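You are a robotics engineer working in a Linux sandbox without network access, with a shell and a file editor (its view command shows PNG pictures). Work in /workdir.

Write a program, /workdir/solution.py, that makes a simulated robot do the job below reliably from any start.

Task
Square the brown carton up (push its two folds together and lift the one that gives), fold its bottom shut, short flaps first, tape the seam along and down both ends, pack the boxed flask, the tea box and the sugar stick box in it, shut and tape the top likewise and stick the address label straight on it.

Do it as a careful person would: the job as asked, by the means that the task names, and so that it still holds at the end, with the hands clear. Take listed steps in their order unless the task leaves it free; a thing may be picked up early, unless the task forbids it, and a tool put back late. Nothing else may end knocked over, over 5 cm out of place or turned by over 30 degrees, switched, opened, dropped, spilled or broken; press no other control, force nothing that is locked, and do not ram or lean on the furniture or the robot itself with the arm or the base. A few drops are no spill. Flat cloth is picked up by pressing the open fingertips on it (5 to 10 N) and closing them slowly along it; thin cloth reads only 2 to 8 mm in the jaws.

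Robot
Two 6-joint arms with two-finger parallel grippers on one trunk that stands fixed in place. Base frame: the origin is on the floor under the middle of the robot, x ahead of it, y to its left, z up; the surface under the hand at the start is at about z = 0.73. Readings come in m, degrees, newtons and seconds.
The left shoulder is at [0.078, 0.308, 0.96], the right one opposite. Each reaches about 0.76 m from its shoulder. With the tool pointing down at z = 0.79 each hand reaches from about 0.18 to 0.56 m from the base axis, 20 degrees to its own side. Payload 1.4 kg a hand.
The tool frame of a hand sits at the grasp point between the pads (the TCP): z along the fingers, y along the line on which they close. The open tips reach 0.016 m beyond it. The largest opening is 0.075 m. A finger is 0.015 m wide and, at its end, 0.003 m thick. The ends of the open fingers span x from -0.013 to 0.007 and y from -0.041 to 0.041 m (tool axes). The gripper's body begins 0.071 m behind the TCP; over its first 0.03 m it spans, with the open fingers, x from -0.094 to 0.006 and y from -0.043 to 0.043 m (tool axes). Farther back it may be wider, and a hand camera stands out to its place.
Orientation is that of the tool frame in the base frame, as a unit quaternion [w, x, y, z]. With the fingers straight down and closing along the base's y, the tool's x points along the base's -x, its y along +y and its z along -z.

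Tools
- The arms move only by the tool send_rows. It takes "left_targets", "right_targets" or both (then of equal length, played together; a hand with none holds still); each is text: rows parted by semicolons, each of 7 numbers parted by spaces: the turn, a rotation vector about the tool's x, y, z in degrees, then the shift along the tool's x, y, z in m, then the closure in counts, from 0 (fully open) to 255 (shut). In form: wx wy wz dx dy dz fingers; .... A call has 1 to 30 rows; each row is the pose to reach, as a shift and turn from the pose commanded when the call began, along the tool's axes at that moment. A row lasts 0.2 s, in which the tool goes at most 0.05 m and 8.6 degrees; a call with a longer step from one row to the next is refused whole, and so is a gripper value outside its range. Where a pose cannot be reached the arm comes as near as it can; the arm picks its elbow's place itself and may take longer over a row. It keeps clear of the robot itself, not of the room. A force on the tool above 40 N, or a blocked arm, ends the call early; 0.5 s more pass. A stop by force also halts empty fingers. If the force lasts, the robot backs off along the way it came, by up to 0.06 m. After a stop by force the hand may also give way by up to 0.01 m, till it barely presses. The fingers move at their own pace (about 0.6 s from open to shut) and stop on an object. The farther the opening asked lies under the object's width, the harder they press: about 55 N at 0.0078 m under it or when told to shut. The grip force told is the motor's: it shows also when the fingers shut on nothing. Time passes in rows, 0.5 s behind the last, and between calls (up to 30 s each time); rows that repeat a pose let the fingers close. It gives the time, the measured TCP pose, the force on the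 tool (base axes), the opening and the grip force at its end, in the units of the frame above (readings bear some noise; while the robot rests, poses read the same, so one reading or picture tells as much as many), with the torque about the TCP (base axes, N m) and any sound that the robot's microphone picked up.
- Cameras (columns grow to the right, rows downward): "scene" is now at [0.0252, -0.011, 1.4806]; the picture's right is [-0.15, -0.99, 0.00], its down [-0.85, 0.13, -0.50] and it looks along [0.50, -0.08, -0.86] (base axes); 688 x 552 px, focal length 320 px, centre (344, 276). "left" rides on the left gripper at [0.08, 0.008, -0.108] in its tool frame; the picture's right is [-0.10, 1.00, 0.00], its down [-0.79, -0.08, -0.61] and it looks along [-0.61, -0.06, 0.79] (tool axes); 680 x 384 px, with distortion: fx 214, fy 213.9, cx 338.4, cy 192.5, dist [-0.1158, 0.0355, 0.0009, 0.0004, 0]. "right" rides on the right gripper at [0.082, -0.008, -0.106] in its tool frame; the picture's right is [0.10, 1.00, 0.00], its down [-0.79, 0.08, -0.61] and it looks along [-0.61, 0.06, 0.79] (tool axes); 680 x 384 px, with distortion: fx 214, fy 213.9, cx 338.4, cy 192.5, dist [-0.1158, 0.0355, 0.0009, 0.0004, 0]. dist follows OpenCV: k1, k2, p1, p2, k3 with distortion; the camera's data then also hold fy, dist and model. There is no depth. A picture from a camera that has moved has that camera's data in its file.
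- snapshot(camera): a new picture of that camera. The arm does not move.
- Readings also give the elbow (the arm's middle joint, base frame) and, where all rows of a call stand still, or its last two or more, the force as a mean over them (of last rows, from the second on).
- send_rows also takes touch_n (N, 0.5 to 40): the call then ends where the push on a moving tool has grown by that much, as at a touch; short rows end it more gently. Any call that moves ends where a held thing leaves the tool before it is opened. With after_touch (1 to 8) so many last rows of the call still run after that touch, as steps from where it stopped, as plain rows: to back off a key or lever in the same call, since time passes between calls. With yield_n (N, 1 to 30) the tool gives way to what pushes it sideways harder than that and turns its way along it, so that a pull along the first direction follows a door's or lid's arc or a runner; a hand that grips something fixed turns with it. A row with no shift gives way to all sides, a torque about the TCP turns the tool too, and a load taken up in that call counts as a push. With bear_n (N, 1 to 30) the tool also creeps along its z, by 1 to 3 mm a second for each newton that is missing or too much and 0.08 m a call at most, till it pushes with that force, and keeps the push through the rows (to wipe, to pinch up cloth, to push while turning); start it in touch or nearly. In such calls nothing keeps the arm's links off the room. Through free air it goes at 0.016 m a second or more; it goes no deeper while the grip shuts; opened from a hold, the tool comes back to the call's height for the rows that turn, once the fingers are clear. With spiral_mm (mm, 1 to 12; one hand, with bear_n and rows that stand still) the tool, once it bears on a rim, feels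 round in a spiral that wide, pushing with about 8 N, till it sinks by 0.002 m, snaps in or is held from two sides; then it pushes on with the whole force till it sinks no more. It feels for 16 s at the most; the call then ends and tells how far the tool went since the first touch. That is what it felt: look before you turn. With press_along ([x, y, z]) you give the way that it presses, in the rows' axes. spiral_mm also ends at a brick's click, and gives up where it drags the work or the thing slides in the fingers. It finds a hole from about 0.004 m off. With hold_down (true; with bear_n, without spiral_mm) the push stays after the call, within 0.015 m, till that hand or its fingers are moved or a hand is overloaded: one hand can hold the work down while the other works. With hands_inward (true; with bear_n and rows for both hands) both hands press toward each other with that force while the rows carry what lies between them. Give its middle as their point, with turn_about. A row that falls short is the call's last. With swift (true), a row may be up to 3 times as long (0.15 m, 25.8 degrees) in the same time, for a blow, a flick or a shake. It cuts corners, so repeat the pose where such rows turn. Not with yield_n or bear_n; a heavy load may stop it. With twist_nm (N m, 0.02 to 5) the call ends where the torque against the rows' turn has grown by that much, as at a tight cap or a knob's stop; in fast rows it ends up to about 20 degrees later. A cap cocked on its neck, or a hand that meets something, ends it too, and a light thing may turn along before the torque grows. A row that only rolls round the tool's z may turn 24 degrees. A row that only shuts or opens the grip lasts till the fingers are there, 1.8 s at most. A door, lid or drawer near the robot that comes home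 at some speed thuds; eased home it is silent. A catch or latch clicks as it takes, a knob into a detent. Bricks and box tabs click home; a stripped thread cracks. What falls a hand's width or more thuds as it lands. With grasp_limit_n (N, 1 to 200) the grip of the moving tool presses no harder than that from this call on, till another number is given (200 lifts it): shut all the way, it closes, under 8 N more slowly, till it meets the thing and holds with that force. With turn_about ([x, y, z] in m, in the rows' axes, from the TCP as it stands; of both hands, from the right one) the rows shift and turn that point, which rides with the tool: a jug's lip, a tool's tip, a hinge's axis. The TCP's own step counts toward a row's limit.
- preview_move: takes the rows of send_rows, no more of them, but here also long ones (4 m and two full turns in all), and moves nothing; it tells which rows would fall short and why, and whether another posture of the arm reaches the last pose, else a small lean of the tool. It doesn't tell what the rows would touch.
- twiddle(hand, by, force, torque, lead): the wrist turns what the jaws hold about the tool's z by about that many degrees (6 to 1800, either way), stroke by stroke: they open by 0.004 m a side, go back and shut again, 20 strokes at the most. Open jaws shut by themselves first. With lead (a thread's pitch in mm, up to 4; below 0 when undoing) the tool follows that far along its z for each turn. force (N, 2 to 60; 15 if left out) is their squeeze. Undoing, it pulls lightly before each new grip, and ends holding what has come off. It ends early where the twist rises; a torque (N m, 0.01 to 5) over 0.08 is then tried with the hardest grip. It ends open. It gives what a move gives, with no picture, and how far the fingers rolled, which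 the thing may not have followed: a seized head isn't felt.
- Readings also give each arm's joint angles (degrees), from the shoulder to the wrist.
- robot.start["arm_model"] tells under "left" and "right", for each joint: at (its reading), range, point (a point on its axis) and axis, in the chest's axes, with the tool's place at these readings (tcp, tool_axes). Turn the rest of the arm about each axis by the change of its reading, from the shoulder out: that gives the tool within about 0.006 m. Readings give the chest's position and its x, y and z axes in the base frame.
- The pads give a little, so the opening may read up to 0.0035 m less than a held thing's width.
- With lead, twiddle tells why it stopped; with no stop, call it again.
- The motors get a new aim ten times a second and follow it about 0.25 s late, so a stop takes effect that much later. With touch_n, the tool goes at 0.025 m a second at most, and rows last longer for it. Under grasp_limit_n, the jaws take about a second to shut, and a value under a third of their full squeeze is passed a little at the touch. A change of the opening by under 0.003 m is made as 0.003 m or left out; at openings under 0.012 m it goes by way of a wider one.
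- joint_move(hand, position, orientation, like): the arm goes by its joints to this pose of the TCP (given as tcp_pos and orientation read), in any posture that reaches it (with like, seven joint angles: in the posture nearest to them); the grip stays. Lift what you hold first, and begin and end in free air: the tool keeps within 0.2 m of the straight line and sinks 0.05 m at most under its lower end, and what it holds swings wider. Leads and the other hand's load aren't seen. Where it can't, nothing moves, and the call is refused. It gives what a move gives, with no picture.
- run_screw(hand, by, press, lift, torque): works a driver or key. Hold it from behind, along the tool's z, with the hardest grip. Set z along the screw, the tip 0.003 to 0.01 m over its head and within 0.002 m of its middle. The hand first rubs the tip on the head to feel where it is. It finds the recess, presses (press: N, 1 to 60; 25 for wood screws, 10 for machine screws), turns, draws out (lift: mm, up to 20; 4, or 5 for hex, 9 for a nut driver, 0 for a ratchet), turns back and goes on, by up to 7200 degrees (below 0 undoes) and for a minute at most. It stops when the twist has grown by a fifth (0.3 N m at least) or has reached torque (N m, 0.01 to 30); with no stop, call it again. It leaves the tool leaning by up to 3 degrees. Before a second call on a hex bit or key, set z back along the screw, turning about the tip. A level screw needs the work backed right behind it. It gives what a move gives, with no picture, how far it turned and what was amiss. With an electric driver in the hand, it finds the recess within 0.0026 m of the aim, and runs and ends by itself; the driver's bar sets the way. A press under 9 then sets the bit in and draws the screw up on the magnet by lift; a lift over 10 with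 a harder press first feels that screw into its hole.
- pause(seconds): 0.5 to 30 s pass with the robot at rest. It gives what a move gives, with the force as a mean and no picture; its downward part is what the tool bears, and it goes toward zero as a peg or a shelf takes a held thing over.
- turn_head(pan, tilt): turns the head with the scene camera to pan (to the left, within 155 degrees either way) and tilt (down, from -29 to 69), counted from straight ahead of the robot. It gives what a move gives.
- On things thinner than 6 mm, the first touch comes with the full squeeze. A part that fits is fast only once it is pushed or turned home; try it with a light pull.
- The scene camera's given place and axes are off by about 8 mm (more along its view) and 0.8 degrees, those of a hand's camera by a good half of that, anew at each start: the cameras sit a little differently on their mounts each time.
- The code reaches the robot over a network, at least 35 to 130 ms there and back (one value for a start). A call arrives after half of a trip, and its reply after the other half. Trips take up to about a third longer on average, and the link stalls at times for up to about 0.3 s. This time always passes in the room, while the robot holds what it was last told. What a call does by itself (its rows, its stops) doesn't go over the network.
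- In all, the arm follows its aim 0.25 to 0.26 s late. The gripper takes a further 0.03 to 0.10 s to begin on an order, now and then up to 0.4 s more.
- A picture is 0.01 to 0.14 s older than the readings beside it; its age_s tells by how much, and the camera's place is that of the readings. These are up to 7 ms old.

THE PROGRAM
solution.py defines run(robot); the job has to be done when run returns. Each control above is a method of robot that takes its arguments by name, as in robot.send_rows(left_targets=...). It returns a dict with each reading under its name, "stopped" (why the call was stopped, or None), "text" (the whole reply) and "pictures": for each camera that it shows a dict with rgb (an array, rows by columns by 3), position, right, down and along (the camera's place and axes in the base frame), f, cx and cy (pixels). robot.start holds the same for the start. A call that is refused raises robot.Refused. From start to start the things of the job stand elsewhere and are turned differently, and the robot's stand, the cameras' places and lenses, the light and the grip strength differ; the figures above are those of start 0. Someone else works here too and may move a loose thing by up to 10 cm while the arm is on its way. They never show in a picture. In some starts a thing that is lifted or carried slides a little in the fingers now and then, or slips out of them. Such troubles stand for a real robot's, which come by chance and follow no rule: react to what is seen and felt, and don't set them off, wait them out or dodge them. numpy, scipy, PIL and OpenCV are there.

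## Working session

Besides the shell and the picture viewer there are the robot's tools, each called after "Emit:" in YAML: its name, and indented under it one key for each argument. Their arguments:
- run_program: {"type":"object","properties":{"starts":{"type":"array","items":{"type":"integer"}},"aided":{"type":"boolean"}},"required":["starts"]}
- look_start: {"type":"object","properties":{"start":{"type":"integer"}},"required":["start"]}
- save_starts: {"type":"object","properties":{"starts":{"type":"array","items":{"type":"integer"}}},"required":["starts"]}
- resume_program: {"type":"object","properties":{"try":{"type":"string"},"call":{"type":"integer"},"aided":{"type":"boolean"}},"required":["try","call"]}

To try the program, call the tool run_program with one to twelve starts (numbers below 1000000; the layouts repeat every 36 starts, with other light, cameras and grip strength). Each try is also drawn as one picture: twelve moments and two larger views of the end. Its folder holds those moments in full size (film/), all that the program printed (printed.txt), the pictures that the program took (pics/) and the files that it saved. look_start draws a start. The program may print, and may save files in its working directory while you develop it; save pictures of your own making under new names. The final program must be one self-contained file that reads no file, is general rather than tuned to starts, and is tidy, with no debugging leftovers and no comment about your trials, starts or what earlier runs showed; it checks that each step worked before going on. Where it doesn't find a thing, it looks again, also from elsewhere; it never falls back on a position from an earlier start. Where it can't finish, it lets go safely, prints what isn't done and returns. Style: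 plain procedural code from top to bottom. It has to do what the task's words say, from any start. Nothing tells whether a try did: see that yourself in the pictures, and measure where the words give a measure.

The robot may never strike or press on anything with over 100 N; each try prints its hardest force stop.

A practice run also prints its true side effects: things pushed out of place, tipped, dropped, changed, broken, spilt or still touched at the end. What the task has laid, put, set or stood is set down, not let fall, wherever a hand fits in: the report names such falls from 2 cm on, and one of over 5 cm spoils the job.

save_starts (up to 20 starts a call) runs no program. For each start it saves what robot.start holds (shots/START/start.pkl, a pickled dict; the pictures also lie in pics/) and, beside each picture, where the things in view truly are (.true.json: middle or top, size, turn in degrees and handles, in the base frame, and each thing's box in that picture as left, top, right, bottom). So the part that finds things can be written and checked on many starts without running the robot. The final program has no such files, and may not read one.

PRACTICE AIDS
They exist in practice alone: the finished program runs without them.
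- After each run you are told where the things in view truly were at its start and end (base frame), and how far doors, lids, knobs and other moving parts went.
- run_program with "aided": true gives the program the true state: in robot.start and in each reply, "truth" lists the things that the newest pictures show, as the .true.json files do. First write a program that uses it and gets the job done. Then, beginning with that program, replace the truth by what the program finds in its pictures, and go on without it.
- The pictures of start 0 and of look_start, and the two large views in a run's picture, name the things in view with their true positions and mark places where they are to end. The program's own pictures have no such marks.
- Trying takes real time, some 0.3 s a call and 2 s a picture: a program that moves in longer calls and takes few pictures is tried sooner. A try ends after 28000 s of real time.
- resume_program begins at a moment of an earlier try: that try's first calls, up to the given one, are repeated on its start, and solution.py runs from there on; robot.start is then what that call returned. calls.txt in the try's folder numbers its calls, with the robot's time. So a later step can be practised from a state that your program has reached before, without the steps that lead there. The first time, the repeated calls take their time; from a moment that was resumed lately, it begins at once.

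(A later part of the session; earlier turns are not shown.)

View /workdir/v/ends.png

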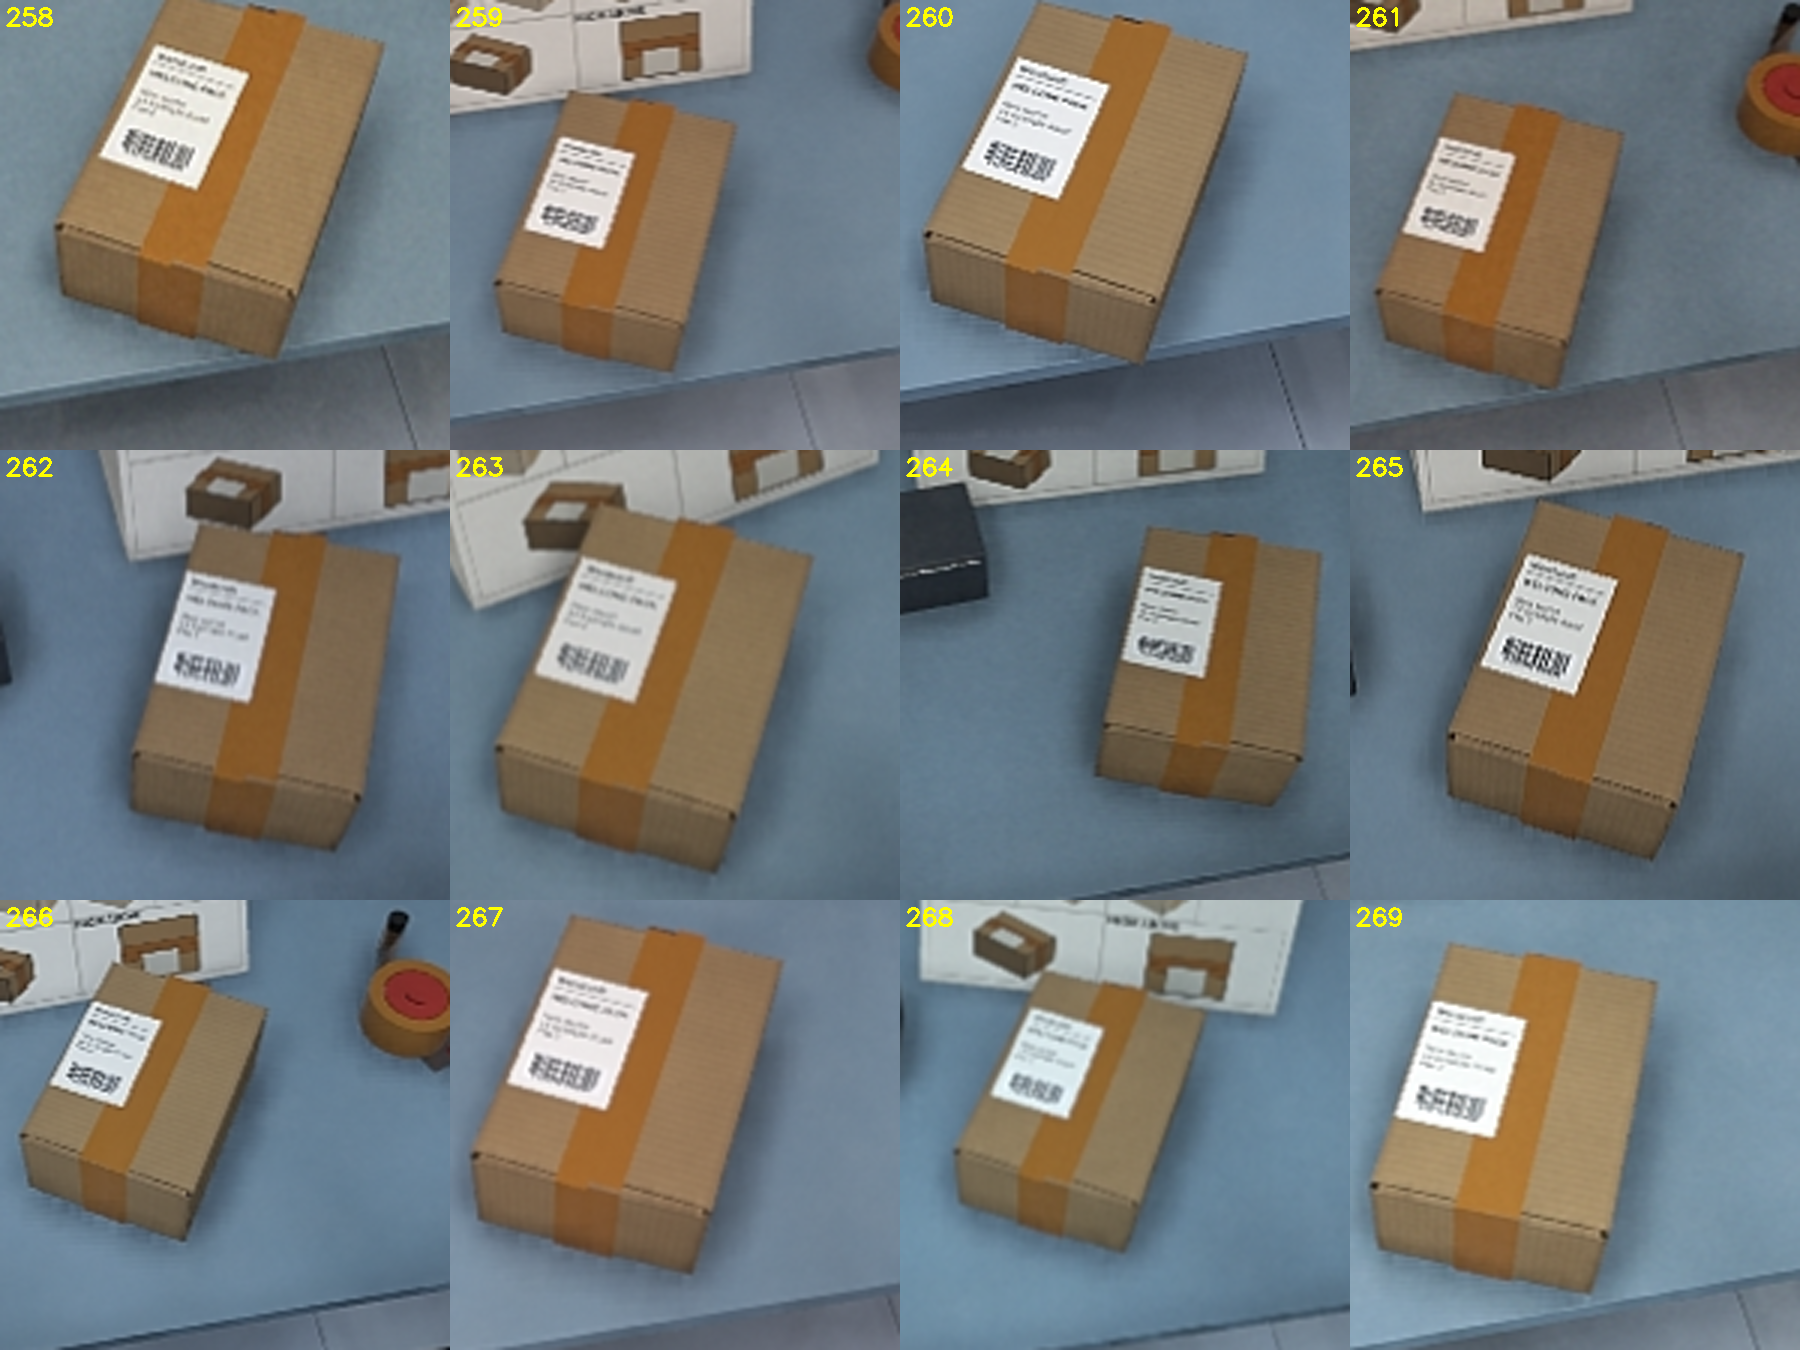

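View /workdir/v/tapes.png

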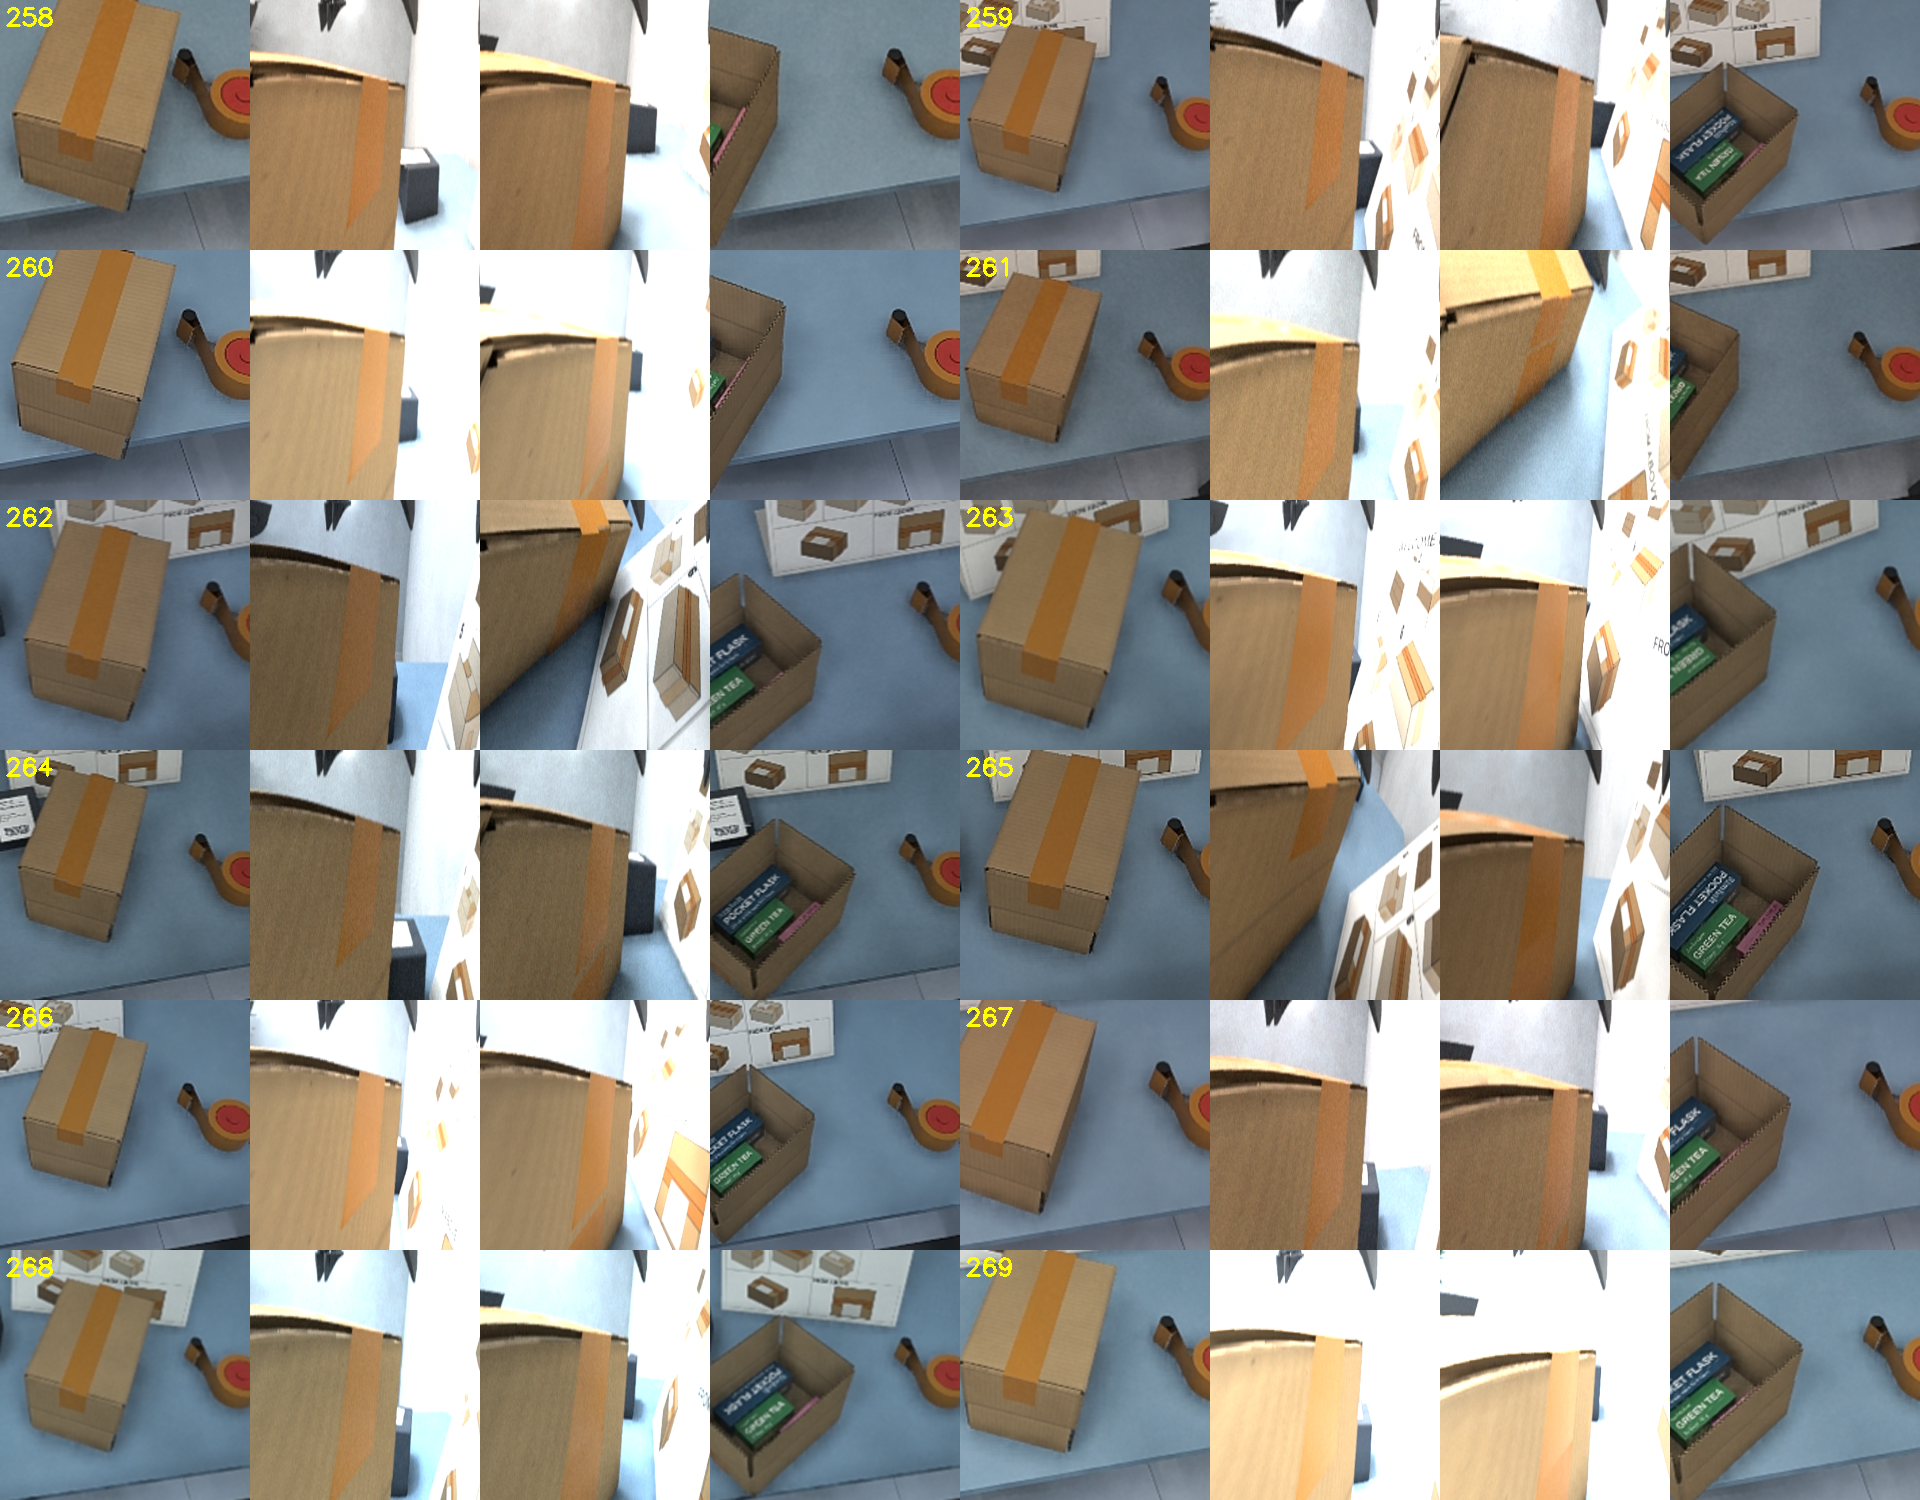

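Emit:
run_program:
  starts: [270,271,272,273,274,275,276,277,278,279,280,281]

```text
start 270: the program ran to its end; ended at 989 s after 512 calls; force stops 0; side effects: none; picture: runs/156_start270/film.png
truly, at the start (base frame, m): brown carton middle [0.487, -0.173, 0.732], turned -73.0 degrees; boxed flask middle [0.385, 0.124, 0.757], turned -87.0 degrees; brown carton inside top [0.444, -0.186, 0.818], turned -73.0 degrees; tea box middle [0.515, 0.17, 0.751], turned 89.0 degrees; sugar stick box middle [0.508, 0.028, 0.747], turned 25.0 degrees; address label middle [0.677, 0.02, 0.805], turned -88.0 degrees; brown carton left bottom flap middle [0.39, -0.166, 0.739], turned to 0.0 degrees (shut 90.0, open 0.0); brown carton front bottom flap middle [0.397, -0.201, 0.732], turned to 0.0 degrees (shut 90.0, open 0.0); brown carton back bottom flap middle [0.446, -0.363, 0.742], turned to 0.0 degrees (shut 90.0, open 0.0); brown carton left wall middle [0.476, -0.14, 0.739], turned to 2.0 degrees (shut 90.0, open 0.0); brown carton back wall middle [0.536, -0.336, 0.742], turned to 178.0 degrees (shut 90.0, open 0.0); brown carton left top flap middle [0.562, -0.114, 0.739], turned to 0.0 degrees (shut 90.0, open 0.0); brown carton front top flap middle [0.576, -0.146, 0.732], turned to 0.0 degrees (shut 90.0, open 0.0); brown carton back top flap middle [0.626, -0.309, 0.742], turned to 0.0 degrees (shut 90.0, open 0.0)
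truly, at the end (base frame, m): brown carton middle [0.421, -0.302, 0.782], turned 156.0 degrees; sugar stick box middle [0.482, -0.295, 0.755], turned -22.0 degrees; address label middle [0.477, -0.182, 0.835], turned -115.0 degrees; brown carton front top flap middle [0.438, -0.263, 0.833], turned to 90.2 degrees (shut 90.0, open 0.0); brown carton right top flap middle [0.382, -0.188, 0.829], turned to 89.9 degrees (shut 90.0, open 0.0)
truly, parts that move: brown carton left bottom flap turns from 90 (shut) to 0 (open) degrees: 0 at the start, 0 to 120.9 on the way, 89.8 at the end; brown carton front bottom flap turns from 90 (shut) to 0 (open) degrees: 0 at the start, -0.8 to 90.3 on the way, 90 at the end; brown carton back bottom flap turns from 90 (shut) to 0 (open) degrees: 0 at the start, -8.8 to 90.3 on the way, 90 at the end; brown carton left wall turns from 90 (shut) to 0 (open) degrees: 2 at the start, 2 to 114.7 on the way, 87.7 at the end; brown carton back wall turns from 90 (shut) to 0 (open) degrees: 178 at the start, 65.3 to 178 on the way, 92.3 at the end; brown carton left top flap turns from 90 (shut) to 0 (open) degrees: 0 at the start, -4.3 to 110.1 on the way, 90 at the end; brown carton front top flap turns from 90 (shut) to 0 (open) degrees: 0 at the start, -5.1 to 90.3 on the way, 90.2 at the end; brown carton back top flap turns from 90 (shut) to 0 (open) degrees: 0 at the start, -1.2 to 90.3 on the way, 90.2 at the end
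Trying to pack the tea: the fingers don't get down beside the tea.
The carton is packed, taped and labelled.

start 271: the program ran to its end; ended at 989 s after 521 calls; force stops 0; side effects: none; picture: runs/156_start271/film.png
truly, at the start (base frame, m): brown carton middle [0.433, -0.255, 0.732], turned -88.0 degrees; boxed flask middle [0.329, 0.039, 0.757], turned -86.0 degrees; brown carton inside top [0.389, -0.257, 0.818], turned -88.0 degrees; tea box middle [0.446, 0.152, 0.751], turned 112.0 degrees; sugar stick box middle [0.445, -0.056, 0.747], turned 18.0 degrees; address label middle [0.581, -0.009, 0.805], turned -71.0 degrees; brown carton left bottom flap middle [0.342, -0.224, 0.739], turned to 0.0 degrees (shut 90.0, open 0.0); brown carton front bottom flap middle [0.34, -0.259, 0.732], turned to 0.0 degrees (shut 90.0, open 0.0); brown carton left wall middle [0.432, -0.22, 0.739], turned to 2.0 degrees (shut 90.0, open 0.0); brown carton back bottom flap middle [0.346, -0.429, 0.742], turned to 0.0 degrees (shut 90.0, open 0.0); brown carton left top flap middle [0.522, -0.217, 0.739], turned to 0.0 degrees (shut 90.0, open 0.0); brown carton back wall middle [0.44, -0.425, 0.742], turned to 178.0 degrees (shut 90.0, open 0.0); brown carton front top flap middle [0.527, -0.252, 0.732], turned to 0.0 degrees (shut 90.0, open 0.0); brown carton back top flap middle [0.534, -0.422, 0.742], turned to 0.0 degrees (shut 90.0, open 0.0)
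truly, at the end (base frame, m): brown carton middle [0.411, -0.402, 0.782], turned 150.0 degrees; sugar stick box middle [0.477, -0.402, 0.755], turned -29.0 degrees; address label middle [0.472, -0.287, 0.835], turned -121.0 degrees; brown carton front top flap middle [0.432, -0.365, 0.833], turned to 90.2 degrees (shut 90.0, open 0.0); brown carton right top flap middle [0.384, -0.284, 0.829], turned to 89.9 degrees (shut 90.0, open 0.0); brown carton right wall middle [0.346, -0.264, 0.782], turned to 87.7 degrees (shut 90.0, open 0.0); brown carton back top flap middle [0.47, -0.286, 0.833], turned to 90.2 degrees (shut 90.0, open 0.0); brown carton right bottom flap middle [0.384, -0.284, 0.735], turned to 89.7 degrees (shut 90.0, open 0.0); red tape gun middle [0.526, -0.668, 0.759], turned 2.0 degrees
truly, parts that move: brown carton left bottom flap turns from 90 (shut) to 0 (open) degrees: 0 at the start, 0 to 126.8 on the way, 89.8 at the end; brown carton front bottom flap turns from 90 (shut) to 0 (open) degrees: 0 at the start, -1.1 to 90.3 on the way, 90 at the end; brown carton left wall turns from 90 (shut) to 0 (open) degrees: 2 at the start, 2 to 135 on the way, 87.7 at the end; brown carton back bottom flap turns from 90 (shut) to 0 (open) degrees: 0 at the start, -7.7 to 90.3 on the way, 90 at the end; brown carton left top flap turns from 90 (shut) to 0 (open) degrees: 0 at the start, -4.2 to 115 on the way, 90 at the end; brown carton back wall turns from 90 (shut) to 0 (open) degrees: 178 at the start, 45 to 178 on the way, 92.3 at the end; brown carton front top flap turns from 90 (shut) to 0 (open) degrees: 0 at the start, -2.4 to 90.3 on the way, 90.2 at the end; brown carton back top flap turns from 90 (shut) to 0 (open) degrees: 0 at the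 start, -1.2 to 90.3 on the way, 90.2 at the end
The carton is packed, taped and labelled.

start 272: the program ran to its end; ended at 968 s after 488 calls; force stops 0; side effects: none; picture: runs/156_start272/film.png
truly, at the start (base frame, m): boxed flask middle [0.428, 0.095, 0.757], turned -90.0 degrees; brown carton inside top [0.493, -0.165, 0.818], turned -90.0 degrees; tea box middle [0.511, 0.235, 0.751], turned 14.0 degrees; sugar stick box middle [0.541, 0.037, 0.747], turned 115.0 degrees; address label middle [0.663, 0.11, 0.805], turned -90.0 degrees; brown carton left bottom flap middle [0.448, -0.13, 0.739], turned to 0.0 degrees (shut 90.0, open 0.0); brown carton front bottom flap middle [0.444, -0.165, 0.732], turned to 0.0 degrees (shut 90.0, open 0.0); brown carton back bottom flap middle [0.444, -0.335, 0.742], turned to 0.0 degrees (shut 90.0, open 0.0); brown carton left wall middle [0.538, -0.13, 0.739], turned to 2.0 degrees (shut 90.0, open 0.0); brown carton back wall middle [0.538, -0.335, 0.742], turned to 178.0 degrees (shut 90.0, open 0.0); brown carton left top flap middle [0.628, -0.13, 0.739], turned to 0.0 degrees (shut 90.0, open 0.0); label feeder middle [0.689, 0.11, 0.767], turned -90.0 degrees; brown carton back top flap middle [0.632, -0.335, 0.742], turned to 0.0 degrees (shut 90.0, open 0.0)
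truly, at the end (base frame, m): brown carton middle [0.441, -0.252, 0.782], turned 148.0 degrees; sugar stick box middle [0.503, -0.253, 0.755], turned -32.0 degrees; address label middle [0.506, -0.14, 0.835], turned -123.0 degrees
truly, parts that move: brown carton left bottom flap turns from 90 (shut) to 0 (open) degrees: 0 at the start, 0 to 116.7 on the way, 89.8 at the end; brown carton front bottom flap turns from 90 (shut) to 0 (open) degrees: 0 at the start, -0.7 to 90.3 on the way, 90 at the end; brown carton back bottom flap turns from 90 (shut) to 0 (open) degrees: 0 at the start, -7.5 to 90.3 on the way, 90 at the end; brown carton left wall turns from 90 (shut) to 0 (open) degrees: 2 at the start, 2 to 135 on the way, 87.7 at the end; brown carton back wall turns from 90 (shut) to 0 (open) degrees: 178 at the start, 45 to 178 on the way, 92.3 at the end; brown carton left top flap turns from 90 (shut) to 0 (open) degrees: 0 at the start, -3.4 to 115.2 on the way, 90 at the end; brown carton back top flap turns from 90 (shut) to 0 (open) degrees: 0 at the start, -1.3 to 90.3 on the way, 90.2 at the end; brown carton front top flap turns from 90 (shut) to 0 (open) degrees: 0 at the start, -2.2 to 90.3 on the way, 90.2 at the end
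Trying to square the carton: the sugar was moved.
Trying to square the carton: the fingers don't get down beside the sugar.
The carton is packed, taped and labelled.

start 273: the program ran to its end; ended at 935 s after 491 calls; force stops 0; side effects: none; picture: runs/156_start273/film.png
truly, at the start (base frame, m): brown carton middle [0.522, -0.237, 0.732], turned -84.0 degrees; boxed flask middle [0.416, 0.023, 0.757], turned -88.0 degrees; brown carton inside top [0.478, -0.242, 0.818], turned -84.0 degrees; tea box middle [0.55, 0.036, 0.751], turned -177.0 degrees; sugar stick box middle [0.706, -0.039, 0.747], turned 0.0 degrees; address label middle [0.68, 0.081, 0.805], turned -68.0 degrees; brown carton left bottom flap middle [0.429, -0.212, 0.739], turned to 0.0 degrees (shut 90.0, open 0.0); brown carton front bottom flap middle [0.429, -0.247, 0.732], turned to 0.0 degrees (shut 90.0, open 0.0); brown carton back bottom flap middle [0.447, -0.416, 0.742], turned to 0.0 degrees (shut 90.0, open 0.0); brown carton left wall middle [0.519, -0.202, 0.739], turned to 2.0 degrees (shut 90.0, open 0.0); brown carton back wall middle [0.54, -0.406, 0.742], turned to 178.0 degrees (shut 90.0, open 0.0); brown carton left top flap middle [0.608, -0.193, 0.739], turned to 0.0 degrees (shut 90.0, open 0.0); brown carton front top flap middle [0.616, -0.227, 0.732], turned to 0.0 degrees (shut 90.0, open 0.0); brown carton back top flap middle [0.634, -0.396, 0.742], turned to 0.0 degrees (shut 90.0, open 0.0)
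truly, at the end (base frame, m): brown carton middle [0.422, -0.305, 0.782], turned 159.0 degrees; sugar stick box middle [0.484, -0.293, 0.755], turned 160.0 degrees; address label middle [0.472, -0.185, 0.835], turned -112.0 degrees; brown carton front top flap middle [0.438, -0.265, 0.833], turned to 90.2 degrees (shut 90.0, open 0.0); brown carton right top flap middle [0.378, -0.193, 0.829], turned to 89.9 degrees (shut 90.0, open 0.0)
truly, parts that move: brown carton left bottom flap turns from 90 (shut) to 0 (open) degrees: 0 at the start, 0 to 120.3 on the way, 89.7 at the end; brown carton front bottom flap turns from 90 (shut) to 0 (open) degrees: 0 at the start, -1.6 to 90.3 on the way, 90 at the end; brown carton back bottom flap turns from 90 (shut) to 0 (open) degrees: 0 at the start, -8.6 to 90.3 on the way, 90 at the end; brown carton left wall turns from 90 (shut) to 0 (open) degrees: 2 at the start, 2 to 135 on the way, 87.7 at the end; brown carton back wall turns from 90 (shut) to 0 (open) degrees: 178 at the start, 45 to 178 on the way, 92.3 at the end; brown carton left top flap turns from 90 (shut) to 0 (open) degrees: 0 at the start, -3.6 to 115.3 on the way, 90 at the end; brown carton front top flap turns from 90 (shut) to 0 (open) degrees: 0 at the start, -2.4 to 90.3 on the way, 90.2 at the end; brown carton back top flap turns from 90 (shut) to 0 (open) degrees: 0 at the start, -1.9 to 90.3 on the way, 90.2 at the end
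The carton is packed, taped and labelled.

start 274: the program ran to its end; ended at 966 s after 516 calls; force stops 0; side effects: none; picture: runs/156_start274/film.png
truly, at the start (base frame, m): brown carton middle [0.445, -0.163, 0.732], turned -85.0 degrees; boxed flask middle [0.38, 0.192, 0.757], turned -95.0 degrees; brown carton inside top [0.401, -0.167, 0.818], turned -85.0 degrees; tea box middle [0.498, 0.166, 0.751], turned -114.0 degrees; sugar stick box middle [0.627, 0.003, 0.747], turned 144.0 degrees; address label middle [0.614, 0.207, 0.805], turned -104.0 degrees; brown carton front bottom flap middle [0.352, -0.171, 0.732], turned to 0.0 degrees (shut 90.0, open 0.0); brown carton left bottom flap middle [0.353, -0.136, 0.739], turned to 0.0 degrees (shut 90.0, open 0.0); brown carton left wall middle [0.442, -0.128, 0.739], turned to 2.0 degrees (shut 90.0, open 0.0); brown carton back bottom flap middle [0.366, -0.34, 0.742], turned to 0.0 degrees (shut 90.0, open 0.0); brown carton back wall middle [0.459, -0.332, 0.742], turned to 178.0 degrees (shut 90.0, open 0.0); brown carton left top flap middle [0.532, -0.12, 0.739], turned to 0.0 degrees (shut 90.0, open 0.0); brown carton front top flap middle [0.539, -0.155, 0.732], turned to 0.0 degrees (shut 90.0, open 0.0); brown carton back top flap middle [0.553, -0.324, 0.742], turned to 0.0 degrees (shut 90.0, open 0.0); red tape gun middle [0.531, -0.549, 0.759], turned 14.0 degrees
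truly, at the end (base frame, m): brown carton middle [0.445, -0.233, 0.782], turned 155.0 degrees; brown carton inside top [0.481, -0.154, 0.738], turned 155.0 degrees; sugar stick box middle [0.506, -0.224, 0.755], turned 157.0 degrees; address label middle [0.501, -0.113, 0.835], turned -115.0 degrees; red tape gun middle [0.54, -0.548, 0.759], turned 15.0 degrees
truly, parts that move: brown carton front bottom flap turns from 90 (shut) to 0 (open) degrees: 0 at the start, -1.5 to 90.3 on the way, 90 at the end; brown carton left bottom flap turns from 90 (shut) to 0 (open) degrees: 0 at the start, -1 to 125.2 on the way, 89.7 at the end; brown carton left wall turns from 90 (shut) to 0 (open) degrees: 2 at the start, 2 to 103.8 on the way, 87.7 at the end; brown carton back bottom flap turns from 90 (shut) to 0 (open) degrees: 0 at the start, -7.4 to 90.3 on the way, 90 at the end; brown carton back wall turns from 90 (shut) to 0 (open) degrees: 178 at the start, 76.2 to 178 on the way, 92.3 at the end; brown carton left top flap turns from 90 (shut) to 0 (open) degrees: 0 at the start, -2.5 to 115.1 on the way, 90 at the end; brown carton front top flap turns from 90 (shut) to 0 (open) degrees: 0 at the start, -2.2 to 90.3 on the way, 90.2 at the end; brown carton back top flap turns from 90 (shut) to 0 (open) degrees: 0 at the start, -1.5 to 90.3 on the way, 90.2 at the end
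Trying to pack the flask: the flask was moved.
The carton is packed, taped and labelled.

start 275: the program ran to its end; ended at 888 s after 469 calls; force stops 0; side effects: none; picture: runs/156_start275/film.png
truly, at the start (base frame, m): brown carton middle [0.409, -0.079, 0.732], turned -86.0 degrees; boxed flask middle [0.372, 0.21, 0.757], turned -90.0 degrees; brown carton inside top [0.364, -0.082, 0.818], turned -86.0 degrees; tea box middle [0.526, 0.362, 0.751], turned 42.0 degrees; sugar stick box middle [0.48, 0.13, 0.747], turned 7.0 degrees; address label middle [0.64, 0.196, 0.805], turned -116.0 degrees; brown carton left bottom flap middle [0.317, -0.05, 0.739], turned to 0.0 degrees (shut 90.0, open 0.0); brown carton front bottom flap middle [0.315, -0.086, 0.732], turned to 0.0 degrees (shut 90.0, open 0.0); brown carton left wall middle [0.406, -0.044, 0.739], turned to 2.0 degrees (shut 90.0, open 0.0); brown carton back bottom flap middle [0.328, -0.255, 0.742], turned to 0.0 degrees (shut 90.0, open 0.0); brown carton back wall middle [0.421, -0.248, 0.742], turned to 178.0 degrees (shut 90.0, open 0.0); brown carton left top flap middle [0.496, -0.037, 0.739], turned to 0.0 degrees (shut 90.0, open 0.0); brown carton front top flap middle [0.502, -0.072, 0.732], turned to 0.0 degrees (shut 90.0, open 0.0); brown carton back top flap middle [0.515, -0.242, 0.742], turned to 0.0 degrees (shut 90.0, open 0.0); label feeder middle [0.663, 0.184, 0.767], turned -116.0 degrees
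truly, at the end (base frame, m): brown carton middle [0.405, -0.239, 0.782], turned 150.0 degrees; brown carton inside top [0.448, -0.163, 0.738], turned 150.0 degrees; sugar stick box middle [0.465, -0.235, 0.755], turned 150.0 degrees; address label middle [0.475, -0.127, 0.835], turned -122.0 degrees
truly, parts that move: brown carton left bottom flap turns from 90 (shut) to 0 (open) degrees: 0 at the start, -0.4 to 120.6 on the way, 89.8 at the end; brown carton front bottom flap turns from 90 (shut) to 0 (open) degrees: 0 at the start, -0.7 to 90.3 on the way, 90 at the end; brown carton left wall turns from 90 (shut) to 0 (open) degrees: 2 at the start, 2 to 102.1 on the way, 87.8 at the end; brown carton back bottom flap turns from 90 (shut) to 0 (open) degrees: 0 at the start, -8.9 to 90.3 on the way, 90 at the end; brown carton back wall turns from 90 (shut) to 0 (open) degrees: 178 at the start, 77.9 to 178 on the way, 92.2 at the end; brown carton left top flap turns from 90 (shut) to 0 (open) degrees: 0 at the start, -4 to 112.8 on the way, 90 at the end; brown carton front top flap turns from 90 (shut) to 0 (open) degrees: 0 at the start, -1.3 to 90.3 on the way, 90.2 at the end; brown carton back top flap turns from 90 (shut) to 0 (open) degrees: 0 at the start, -1.6 to 90.3 on the way, 90.2 at the end
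The carton is packed, taped and labelled.

start 276: the program ran to its end; ended at 908 s after 501 calls; force stops 0; side effects: none; picture: runs/156_start276/film.png
truly, at the start (base frame, m): brown carton middle [0.427, -0.131, 0.732], turned -80.0 degrees; boxed flask middle [0.325, 0.15, 0.757], turned -90.0 degrees; brown carton inside top [0.383, -0.139, 0.818], turned -80.0 degrees; tea box middle [0.494, 0.227, 0.751], turned -157.0 degrees; sugar stick box middle [0.431, 0.089, 0.747], turned -14.0 degrees; address label middle [0.619, 0.164, 0.805], turned -101.0 degrees; brown carton front bottom flap middle [0.335, -0.147, 0.732], turned to 0.0 degrees (shut 90.0, open 0.0); brown carton left bottom flap middle [0.333, -0.112, 0.739], turned to 0.0 degrees (shut 90.0, open 0.0); brown carton left wall middle [0.421, -0.096, 0.739], turned to 2.0 degrees (shut 90.0, open 0.0); brown carton back bottom flap middle [0.365, -0.315, 0.742], turned to 0.0 degrees (shut 90.0, open 0.0); brown carton back wall middle [0.458, -0.298, 0.742], turned to 178.0 degrees (shut 90.0, open 0.0); brown carton left top flap middle [0.509, -0.08, 0.739], turned to 0.0 degrees (shut 90.0, open 0.0); brown carton front top flap middle [0.52, -0.114, 0.732], turned to 0.0 degrees (shut 90.0, open 0.0); brown carton back top flap middle [0.55, -0.281, 0.742], turned to 0.0 degrees (shut 90.0, open 0.0)
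truly, at the end (base frame, m): brown carton middle [0.458, -0.23, 0.782], turned 153.0 degrees; brown carton inside top [0.496, -0.152, 0.738], turned 153.0 degrees; sugar stick box middle [0.53, -0.226, 0.755], turned -26.0 degrees; address label middle [0.524, -0.114, 0.835], turned -116.0 degrees; red tape gun middle [0.47, -0.599, 0.759], turned -10.0 degrees
truly, parts that move: brown carton front bottom flap turns from 90 (shut) to 0 (open) degrees: 0 at the start, -0.8 to 90.3 on the way, 90 at the end; brown carton left bottom flap turns from 90 (shut) to 0 (open) degrees: 0 at the start, 0 to 119.7 on the way, 89.8 at the end; brown carton left wall turns from 90 (shut) to 0 (open) degrees: 2 at the start, 2 to 105.2 on the way, 90.3 at the end; brown carton back bottom flap turns from 90 (shut) to 0 (open) degrees: 0 at the start, -8.1 to 90.3 on the way, 90 at the end; brown carton back wall turns from 90 (shut) to 0 (open) degrees: 178 at the start, 74.8 to 178 on the way, 89.7 at the end; brown carton left top flap turns from 90 (shut) to 0 (open) degrees: 0 at the start, -3.7 to 115.2 on the way, 90 at the end; brown carton front top flap turns from 90 (shut) to 0 (open) degrees: 0 at the start, -2.9 to 90.3 on the way, 90.2 at the end; brown carton back top flap turns from 90 (shut) to 0 (open) degrees: 0 at the start, -0.9 to 90.3 on the way, 90.2 at the end
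Trying to square the carton: the fingers don't get down beside the flask.
The carton is packed, taped and labelled.

start 277: the program ran to its end; ended at 915 s after 492 calls; force stops 0; side effects: none; picture: runs/156_start277/film.png
truly, at the start (base frame, m): boxed flask middle [0.288, 0.256, 0.757], turned -87.0 degrees; brown carton inside top [0.355, -0.094, 0.818], turned -87.0 degrees; tea box middle [0.446, 0.206, 0.751], turned -16.0 degrees; sugar stick box middle [0.422, 0.102, 0.747], turned -177.0 degrees; address label middle [0.574, 0.148, 0.805], turned -76.0 degrees; brown carton left bottom flap middle [0.309, -0.061, 0.739], turned to 0.0 degrees (shut 90.0, open 0.0); brown carton front bottom flap middle [0.306, -0.096, 0.732], turned to 0.0 degrees (shut 90.0, open 0.0); brown carton left wall middle [0.398, -0.057, 0.739], turned to 2.0 degrees (shut 90.0, open 0.0); brown carton left top flap middle [0.488, -0.053, 0.739], turned to 0.0 degrees (shut 90.0, open 0.0); brown carton front top flap middle [0.494, -0.087, 0.732], turned to 0.0 degrees (shut 90.0, open 0.0); brown carton back bottom flap middle [0.314, -0.266, 0.742], turned to 0.0 degrees (shut 90.0, open 0.0); brown carton back wall middle [0.408, -0.262, 0.742], turned to 178.0 degrees (shut 90.0, open 0.0); brown carton back top flap middle [0.502, -0.257, 0.742], turned to 0.0 degrees (shut 90.0, open 0.0); label feeder middle [0.599, 0.154, 0.767], turned -76.0 degrees; red tape gun middle [0.4, -0.477, 0.759], turned 7.0 degrees
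truly, at the end (base frame, m): brown carton middle [0.422, -0.249, 0.782], turned 153.0 degrees; brown carton inside top [0.46, -0.171, 0.738], turned 153.0 degrees; sugar stick box middle [0.482, -0.242, 0.755], turned 156.0 degrees; address label middle [0.48, -0.131, 0.835], turned -118.0 degrees; red tape gun middle [0.403, -0.478, 0.759], turned 7.0 degrees
truly, parts that move: brown carton left bottom flap turns from 90 (shut) to 0 (open) degrees: 0 at the start, -0.7 to 116.1 on the way, 89.7 at the end; brown carton front bottom flap turns from 90 (shut) to 0 (open) degrees: 0 at the start, -6.4 to 90.3 on the way, 90 at the end; brown carton left wall turns from 90 (shut) to 0 (open) degrees: 2 at the start, 2 to 114.2 on the way, 87.7 at the end; brown carton left top flap turns from 90 (shut) to 0 (open) degrees: 0 at the start, -4 to 115.1 on the way, 90 at the end; brown carton front top flap turns from 90 (shut) to 0 (open) degrees: 0 at the start, -2.3 to 90.3 on the way, 90.2 at the end; brown carton back bottom flap turns from 90 (shut) to 0 (open) degrees: 0 at the start, -6.9 to 90.3 on the way, 90 at the end; brown carton back wall turns from 90 (shut) to 0 (open) degrees: 178 at the start, 65.8 to 178 on the way, 92.3 at the end; brown carton back top flap turns from 90 (shut) to 0 (open) degrees: 0 at the start, -1.3 to 90.3 on the way, 90.2 at the end
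Trying to pack the tea: stopped in row 6 (left hand): the held thing left the tool; the commanded pose is now the measured one.
The carton is packed, taped and labelled.

start 278: the program ran to its end; ended at 936 s after 516 calls; force stops 0; side effects: none; picture: runs/156_start278/film.png
truly, at the start (base frame, m): boxed flask middle [0.335, 0.138, 0.757], turned -91.0 degrees; brown carton inside top [0.405, -0.106, 0.818], turned -80.0 degrees; tea box middle [0.431, 0.239, 0.751], turned -60.0 degrees; sugar stick box middle [0.448, 0.072, 0.747], turned 0.0 degrees; address label middle [0.569, 0.217, 0.805], turned -83.0 degrees; brown carton left bottom flap middle [0.354, -0.079, 0.739], turned to 0.0 degrees (shut 90.0, open 0.0); brown carton front bottom flap middle [0.356, -0.114, 0.732], turned to 0.0 degrees (shut 90.0, open 0.0); brown carton left wall middle [0.442, -0.063, 0.739], turned to 2.0 degrees (shut 90.0, open 0.0); brown carton back bottom flap middle [0.385, -0.282, 0.742], turned to 0.0 degrees (shut 90.0, open 0.0); brown carton left top flap middle [0.531, -0.048, 0.739], turned to 0.0 degrees (shut 90.0, open 0.0); brown carton front top flap middle [0.541, -0.082, 0.732], turned to 0.0 degrees (shut 90.0, open 0.0); brown carton back wall middle [0.478, -0.265, 0.742], turned to 178.0 degrees (shut 90.0, open 0.0); brown carton back top flap middle [0.57, -0.249, 0.742], turned to 0.0 degrees (shut 90.0, open 0.0); label feeder middle [0.595, 0.22, 0.767], turned -83.0 degrees
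truly, at the end (base frame, m): brown carton middle [0.425, -0.252, 0.782], turned 147.0 degrees; sugar stick box middle [0.488, -0.255, 0.755], turned -33.0 degrees; address label middle [0.495, -0.139, 0.836], turned -123.0 degrees; red tape gun middle [0.492, -0.545, 0.759], turned 14.0 degrees
truly, parts that move: brown carton left bottom flap turns from 90 (shut) to 0 (open) degrees: 0 at the start, -0.2 to 121.8 on the way, 89.8 at the end; brown carton front bottom flap turns from 90 (shut) to 0 (open) degrees: 0 at the start, -1.3 to 90.3 on the way, 90 at the end; brown carton left wall turns from 90 (shut) to 0 (open) degrees: 2 at the start, 2 to 105 on the way, 87.8 at the end; brown carton back bottom flap turns from 90 (shut) to 0 (open) degrees: 0 at the start, -7.2 to 90.3 on the way, 90 at the end; brown carton left top flap turns from 90 (shut) to 0 (open) degrees: 0 at the start, -4.8 to 115.1 on the way, 90 at the end; brown carton front top flap turns from 90 (shut) to 0 (open) degrees: 0 at the start, -2.8 to 90.3 on the way, 90.2 at the end; brown carton back wall turns from 90 (shut) to 0 (open) degrees: 178 at the start, 75 to 178 on the way, 92.2 at the end; brown carton back top flap turns from 90 (shut) to 0 (open) degrees: 0 at the start, -0.9 to 90.3 on the way, 90.2 at the end
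Trying to pack the flask: the flask was moved.
The carton is packed, taped and labelled.

start 279: the program ran to its end; ended at 958 s after 508 calls; force stops 0; side effects: none; picture: runs/156_start279/film.png
truly, at the start (base frame, m): brown carton middle [0.466, -0.216, 0.732], turned -69.0 degrees; boxed flask middle [0.383, 0.253, 0.757], turned -95.0 degrees; brown carton inside top [0.424, -0.232, 0.818], turned -69.0 degrees; tea box middle [0.497, 0.181, 0.751], turned 115.0 degrees; sugar stick box middle [0.418, 0.049, 0.747], turned 36.0 degrees; address label middle [0.627, 0.138, 0.805], turned -111.0 degrees; brown carton left bottom flap middle [0.37, -0.215, 0.739], turned to 0.0 degrees (shut 90.0, open 0.0); brown carton front bottom flap middle [0.378, -0.249, 0.732], turned to 0.0 degrees (shut 90.0, open 0.0); brown carton left wall middle [0.454, -0.183, 0.739], turned to 2.0 degrees (shut 90.0, open 0.0); brown carton left top flap middle [0.538, -0.152, 0.739], turned to 0.0 degrees (shut 90.0, open 0.0); brown carton front top flap middle [0.554, -0.183, 0.732], turned to 0.0 degrees (shut 90.0, open 0.0); brown carton back bottom flap middle [0.438, -0.408, 0.742], turned to 0.0 degrees (shut 90.0, open 0.0); brown carton back wall middle [0.526, -0.375, 0.742], turned to 178.0 degrees (shut 90.0, open 0.0)
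truly, at the end (base frame, m): brown carton middle [0.399, -0.228, 0.782], turned 152.0 degrees; brown carton inside top [0.44, -0.152, 0.738], turned 152.0 degrees; sugar stick box middle [0.46, -0.224, 0.755], turned -27.0 degrees; address label middle [0.463, -0.118, 0.835], turned -120.0 degrees
truly, parts that move: brown carton left bottom flap turns from 90 (shut) to 0 (open) degrees: 0 at the start, 0 to 118.2 on the way, 89.8 at the end; brown carton front bottom flap turns from 90 (shut) to 0 (open) degrees: 0 at the start, -1.4 to 90.3 on the way, 90 at the end; brown carton left wall turns from 90 (shut) to 0 (open) degrees: 2 at the start, 2 to 103.6 on the way, 90.3 at the end; brown carton left top flap turns from 90 (shut) to 0 (open) degrees: 0 at the start, -2.9 to 114.5 on the way, 90 at the end; brown carton front top flap turns from 90 (shut) to 0 (open) degrees: 0 at the start, -2 to 90.3 on the way, 90.2 at the end; brown carton back bottom flap turns from 90 (shut) to 0 (open) degrees: 0 at the start, -7.1 to 90.3 on the way, 90 at the end; brown carton back wall turns from 90 (shut) to 0 (open) degrees: 178 at the start, 76.4 to 178 on the way, 89.7 at the end; brown carton back top flap turns from 90 (shut) to 0 (open) degrees: 0 at the start, -1.3 to 90.3 on the way, 90.2 at the end
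The carton is packed, taped and labelled.

start 280: the program ran to its end; ended at 942 s after 514 calls; force stops 0; side effects: none; picture: runs/156_start280/film.png
truly, at the start (base frame, m): boxed flask middle [0.421, -0.002, 0.757], turned 82.0 degrees; brown carton inside top [0.493, -0.215, 0.818], turned -90.0 degrees; tea box middle [0.558, 0.163, 0.751], turned 69.0 degrees; sugar stick box middle [0.534, -0.058, 0.747], turned -178.0 degrees; address label middle [0.663, 0.06, 0.805], turned -90.0 degrees; brown carton front bottom flap middle [0.444, -0.215, 0.732], turned to 0.0 degrees (shut 90.0, open 0.0); brown carton left bottom flap middle [0.448, -0.18, 0.739], turned to 0.0 degrees (shut 90.0, open 0.0); brown carton back bottom flap middle [0.444, -0.385, 0.742], turned to 0.0 degrees (shut 90.0, open 0.0); brown carton left wall middle [0.538, -0.18, 0.739], turned to 2.0 degrees (shut 90.0, open 0.0); brown carton back wall middle [0.538, -0.385, 0.742], turned to 178.0 degrees (shut 90.0, open 0.0); brown carton left top flap middle [0.628, -0.18, 0.739], turned to 0.0 degrees (shut 90.0, open 0.0); brown carton front top flap middle [0.632, -0.215, 0.732], turned to 0.0 degrees (shut 90.0, open 0.0)
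truly, at the end (base frame, m): brown carton middle [0.418, -0.249, 0.782], turned 155.0 degrees; brown carton inside top [0.455, -0.17, 0.738], turned 155.0 degrees; sugar stick box middle [0.478, -0.241, 0.755], turned 154.0 degrees; address label middle [0.472, -0.129, 0.835], turned -115.0 degrees
truly, parts that move: brown carton front bottom flap turns from 90 (shut) to 0 (open) degrees: 0 at the start, -1.3 to 90.3 on the way, 90 at the end; brown carton left bottom flap turns from 90 (shut) to 0 (open) degrees: 0 at the start, 0 to 112 on the way, 89.7 at the end; brown carton back bottom flap turns from 90 (shut) to 0 (open) degrees: 0 at the start, -8.4 to 90.3 on the way, 90 at the end; brown carton left wall turns from 90 (shut) to 0 (open) degrees: 2 at the start, 2 to 104.6 on the way, 87.7 at the end; brown carton back wall turns from 90 (shut) to 0 (open) degrees: 178 at the start, 75.4 to 178 on the way, 92.3 at the end; brown carton left top flap turns from 90 (shut) to 0 (open) degrees: 0 at the start, -2.7 to 115.1 on the way, 90 at the end; brown carton front top flap turns from 90 (shut) to 0 (open) degrees: 0 at the start, -5 to 90.3 on the way, 90.2 at the end; brown carton back top flap turns from 90 (shut) to 0 (open) degrees: 0 at the start, -3 to 90.3 on the way, 90.2 at the end
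The carton is packed, taped and labelled.

start 281: the program ran to its end; ended at 849 s after 463 calls; force stops 0; side effects: none; picture: runs/156_start281/film.png
truly, at the start (base frame, m): boxed flask middle [0.328, 0.122, 0.757], turned -75.0 degrees; brown carton inside top [0.393, -0.165, 0.818], turned -90.0 degrees; tea box middle [0.445, 0.217, 0.751], turned 129.0 degrees; sugar stick box middle [0.455, 0.063, 0.747], turned 171.0 degrees; address label middle [0.563, 0.11, 0.805], turned -90.0 degrees; brown carton front bottom flap middle [0.344, -0.165, 0.732], turned to 0.0 degrees (shut 90.0, open 0.0); brown carton left bottom flap middle [0.348, -0.13, 0.739], turned to 0.0 degrees (shut 90.0, open 0.0); brown carton back bottom flap middle [0.344, -0.335, 0.742], turned to 0.0 degrees (shut 90.0, open 0.0); brown carton left wall middle [0.438, -0.13, 0.739], turned to 2.0 degrees (shut 90.0, open 0.0); brown carton back wall middle [0.438, -0.335, 0.742], turned to 178.0 degrees (shut 90.0, open 0.0); brown carton left top flap middle [0.528, -0.13, 0.739], turned to 0.0 degrees (shut 90.0, open 0.0); brown carton front top flap middle [0.532, -0.165, 0.732], turned to 0.0 degrees (shut 90.0, open 0.0); brown carton back top flap middle [0.532, -0.335, 0.742], turned to 0.0 degrees (shut 90.0, open 0.0); label feeder middle [0.589, 0.11, 0.767], turned -90.0 degrees
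truly, at the end (base frame, m): brown carton middle [0.441, -0.23, 0.782], turned 149.0 degrees; brown carton inside top [0.485, -0.155, 0.738], turned 149.0 degrees; sugar stick box middle [0.508, -0.229, 0.755], turned 150.0 degrees; address label middle [0.507, -0.119, 0.835], turned -122.0 degrees; red tape gun middle [0.496, -0.606, 0.759], turned 10.0 degrees
truly, parts that move: brown carton front bottom flap turns from 90 (shut) to 0 (open) degrees: 0 at the start, -1.5 to 90.3 on the way, 90 at the end; brown carton left bottom flap turns from 90 (shut) to 0 (open) degrees: 0 at the start, 0 to 117.9 on the way, 89.7 at the end; brown carton back bottom flap turns from 90 (shut) to 0 (open) degrees: 0 at the start, -7.2 to 90.3 on the way, 90 at the end; brown carton left wall turns from 90 (shut) to 0 (open) degrees: 2 at the start, 2 to 104.1 on the way, 88.3 at the end; brown carton back wall turns from 90 (shut) to 0 (open) degrees: 178 at the start, 75.9 to 178 on the way, 91.7 at the end; brown carton left top flap turns from 90 (shut) to 0 (open) degrees: 0 at the start, -3.8 to 113.8 on the way, 90 at the end; brown carton front top flap turns from 90 (shut) to 0 (open) degrees: 0 at the start, -2.9 to 90.3 on the way, 90.2 at the end; brown carton back top flap turns from 90 (shut) to 0 (open) degrees: 0 at the start, -0.9 to 90.3 on the way, 90.2 at the end
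The carton is packed, taped and labelled.
```

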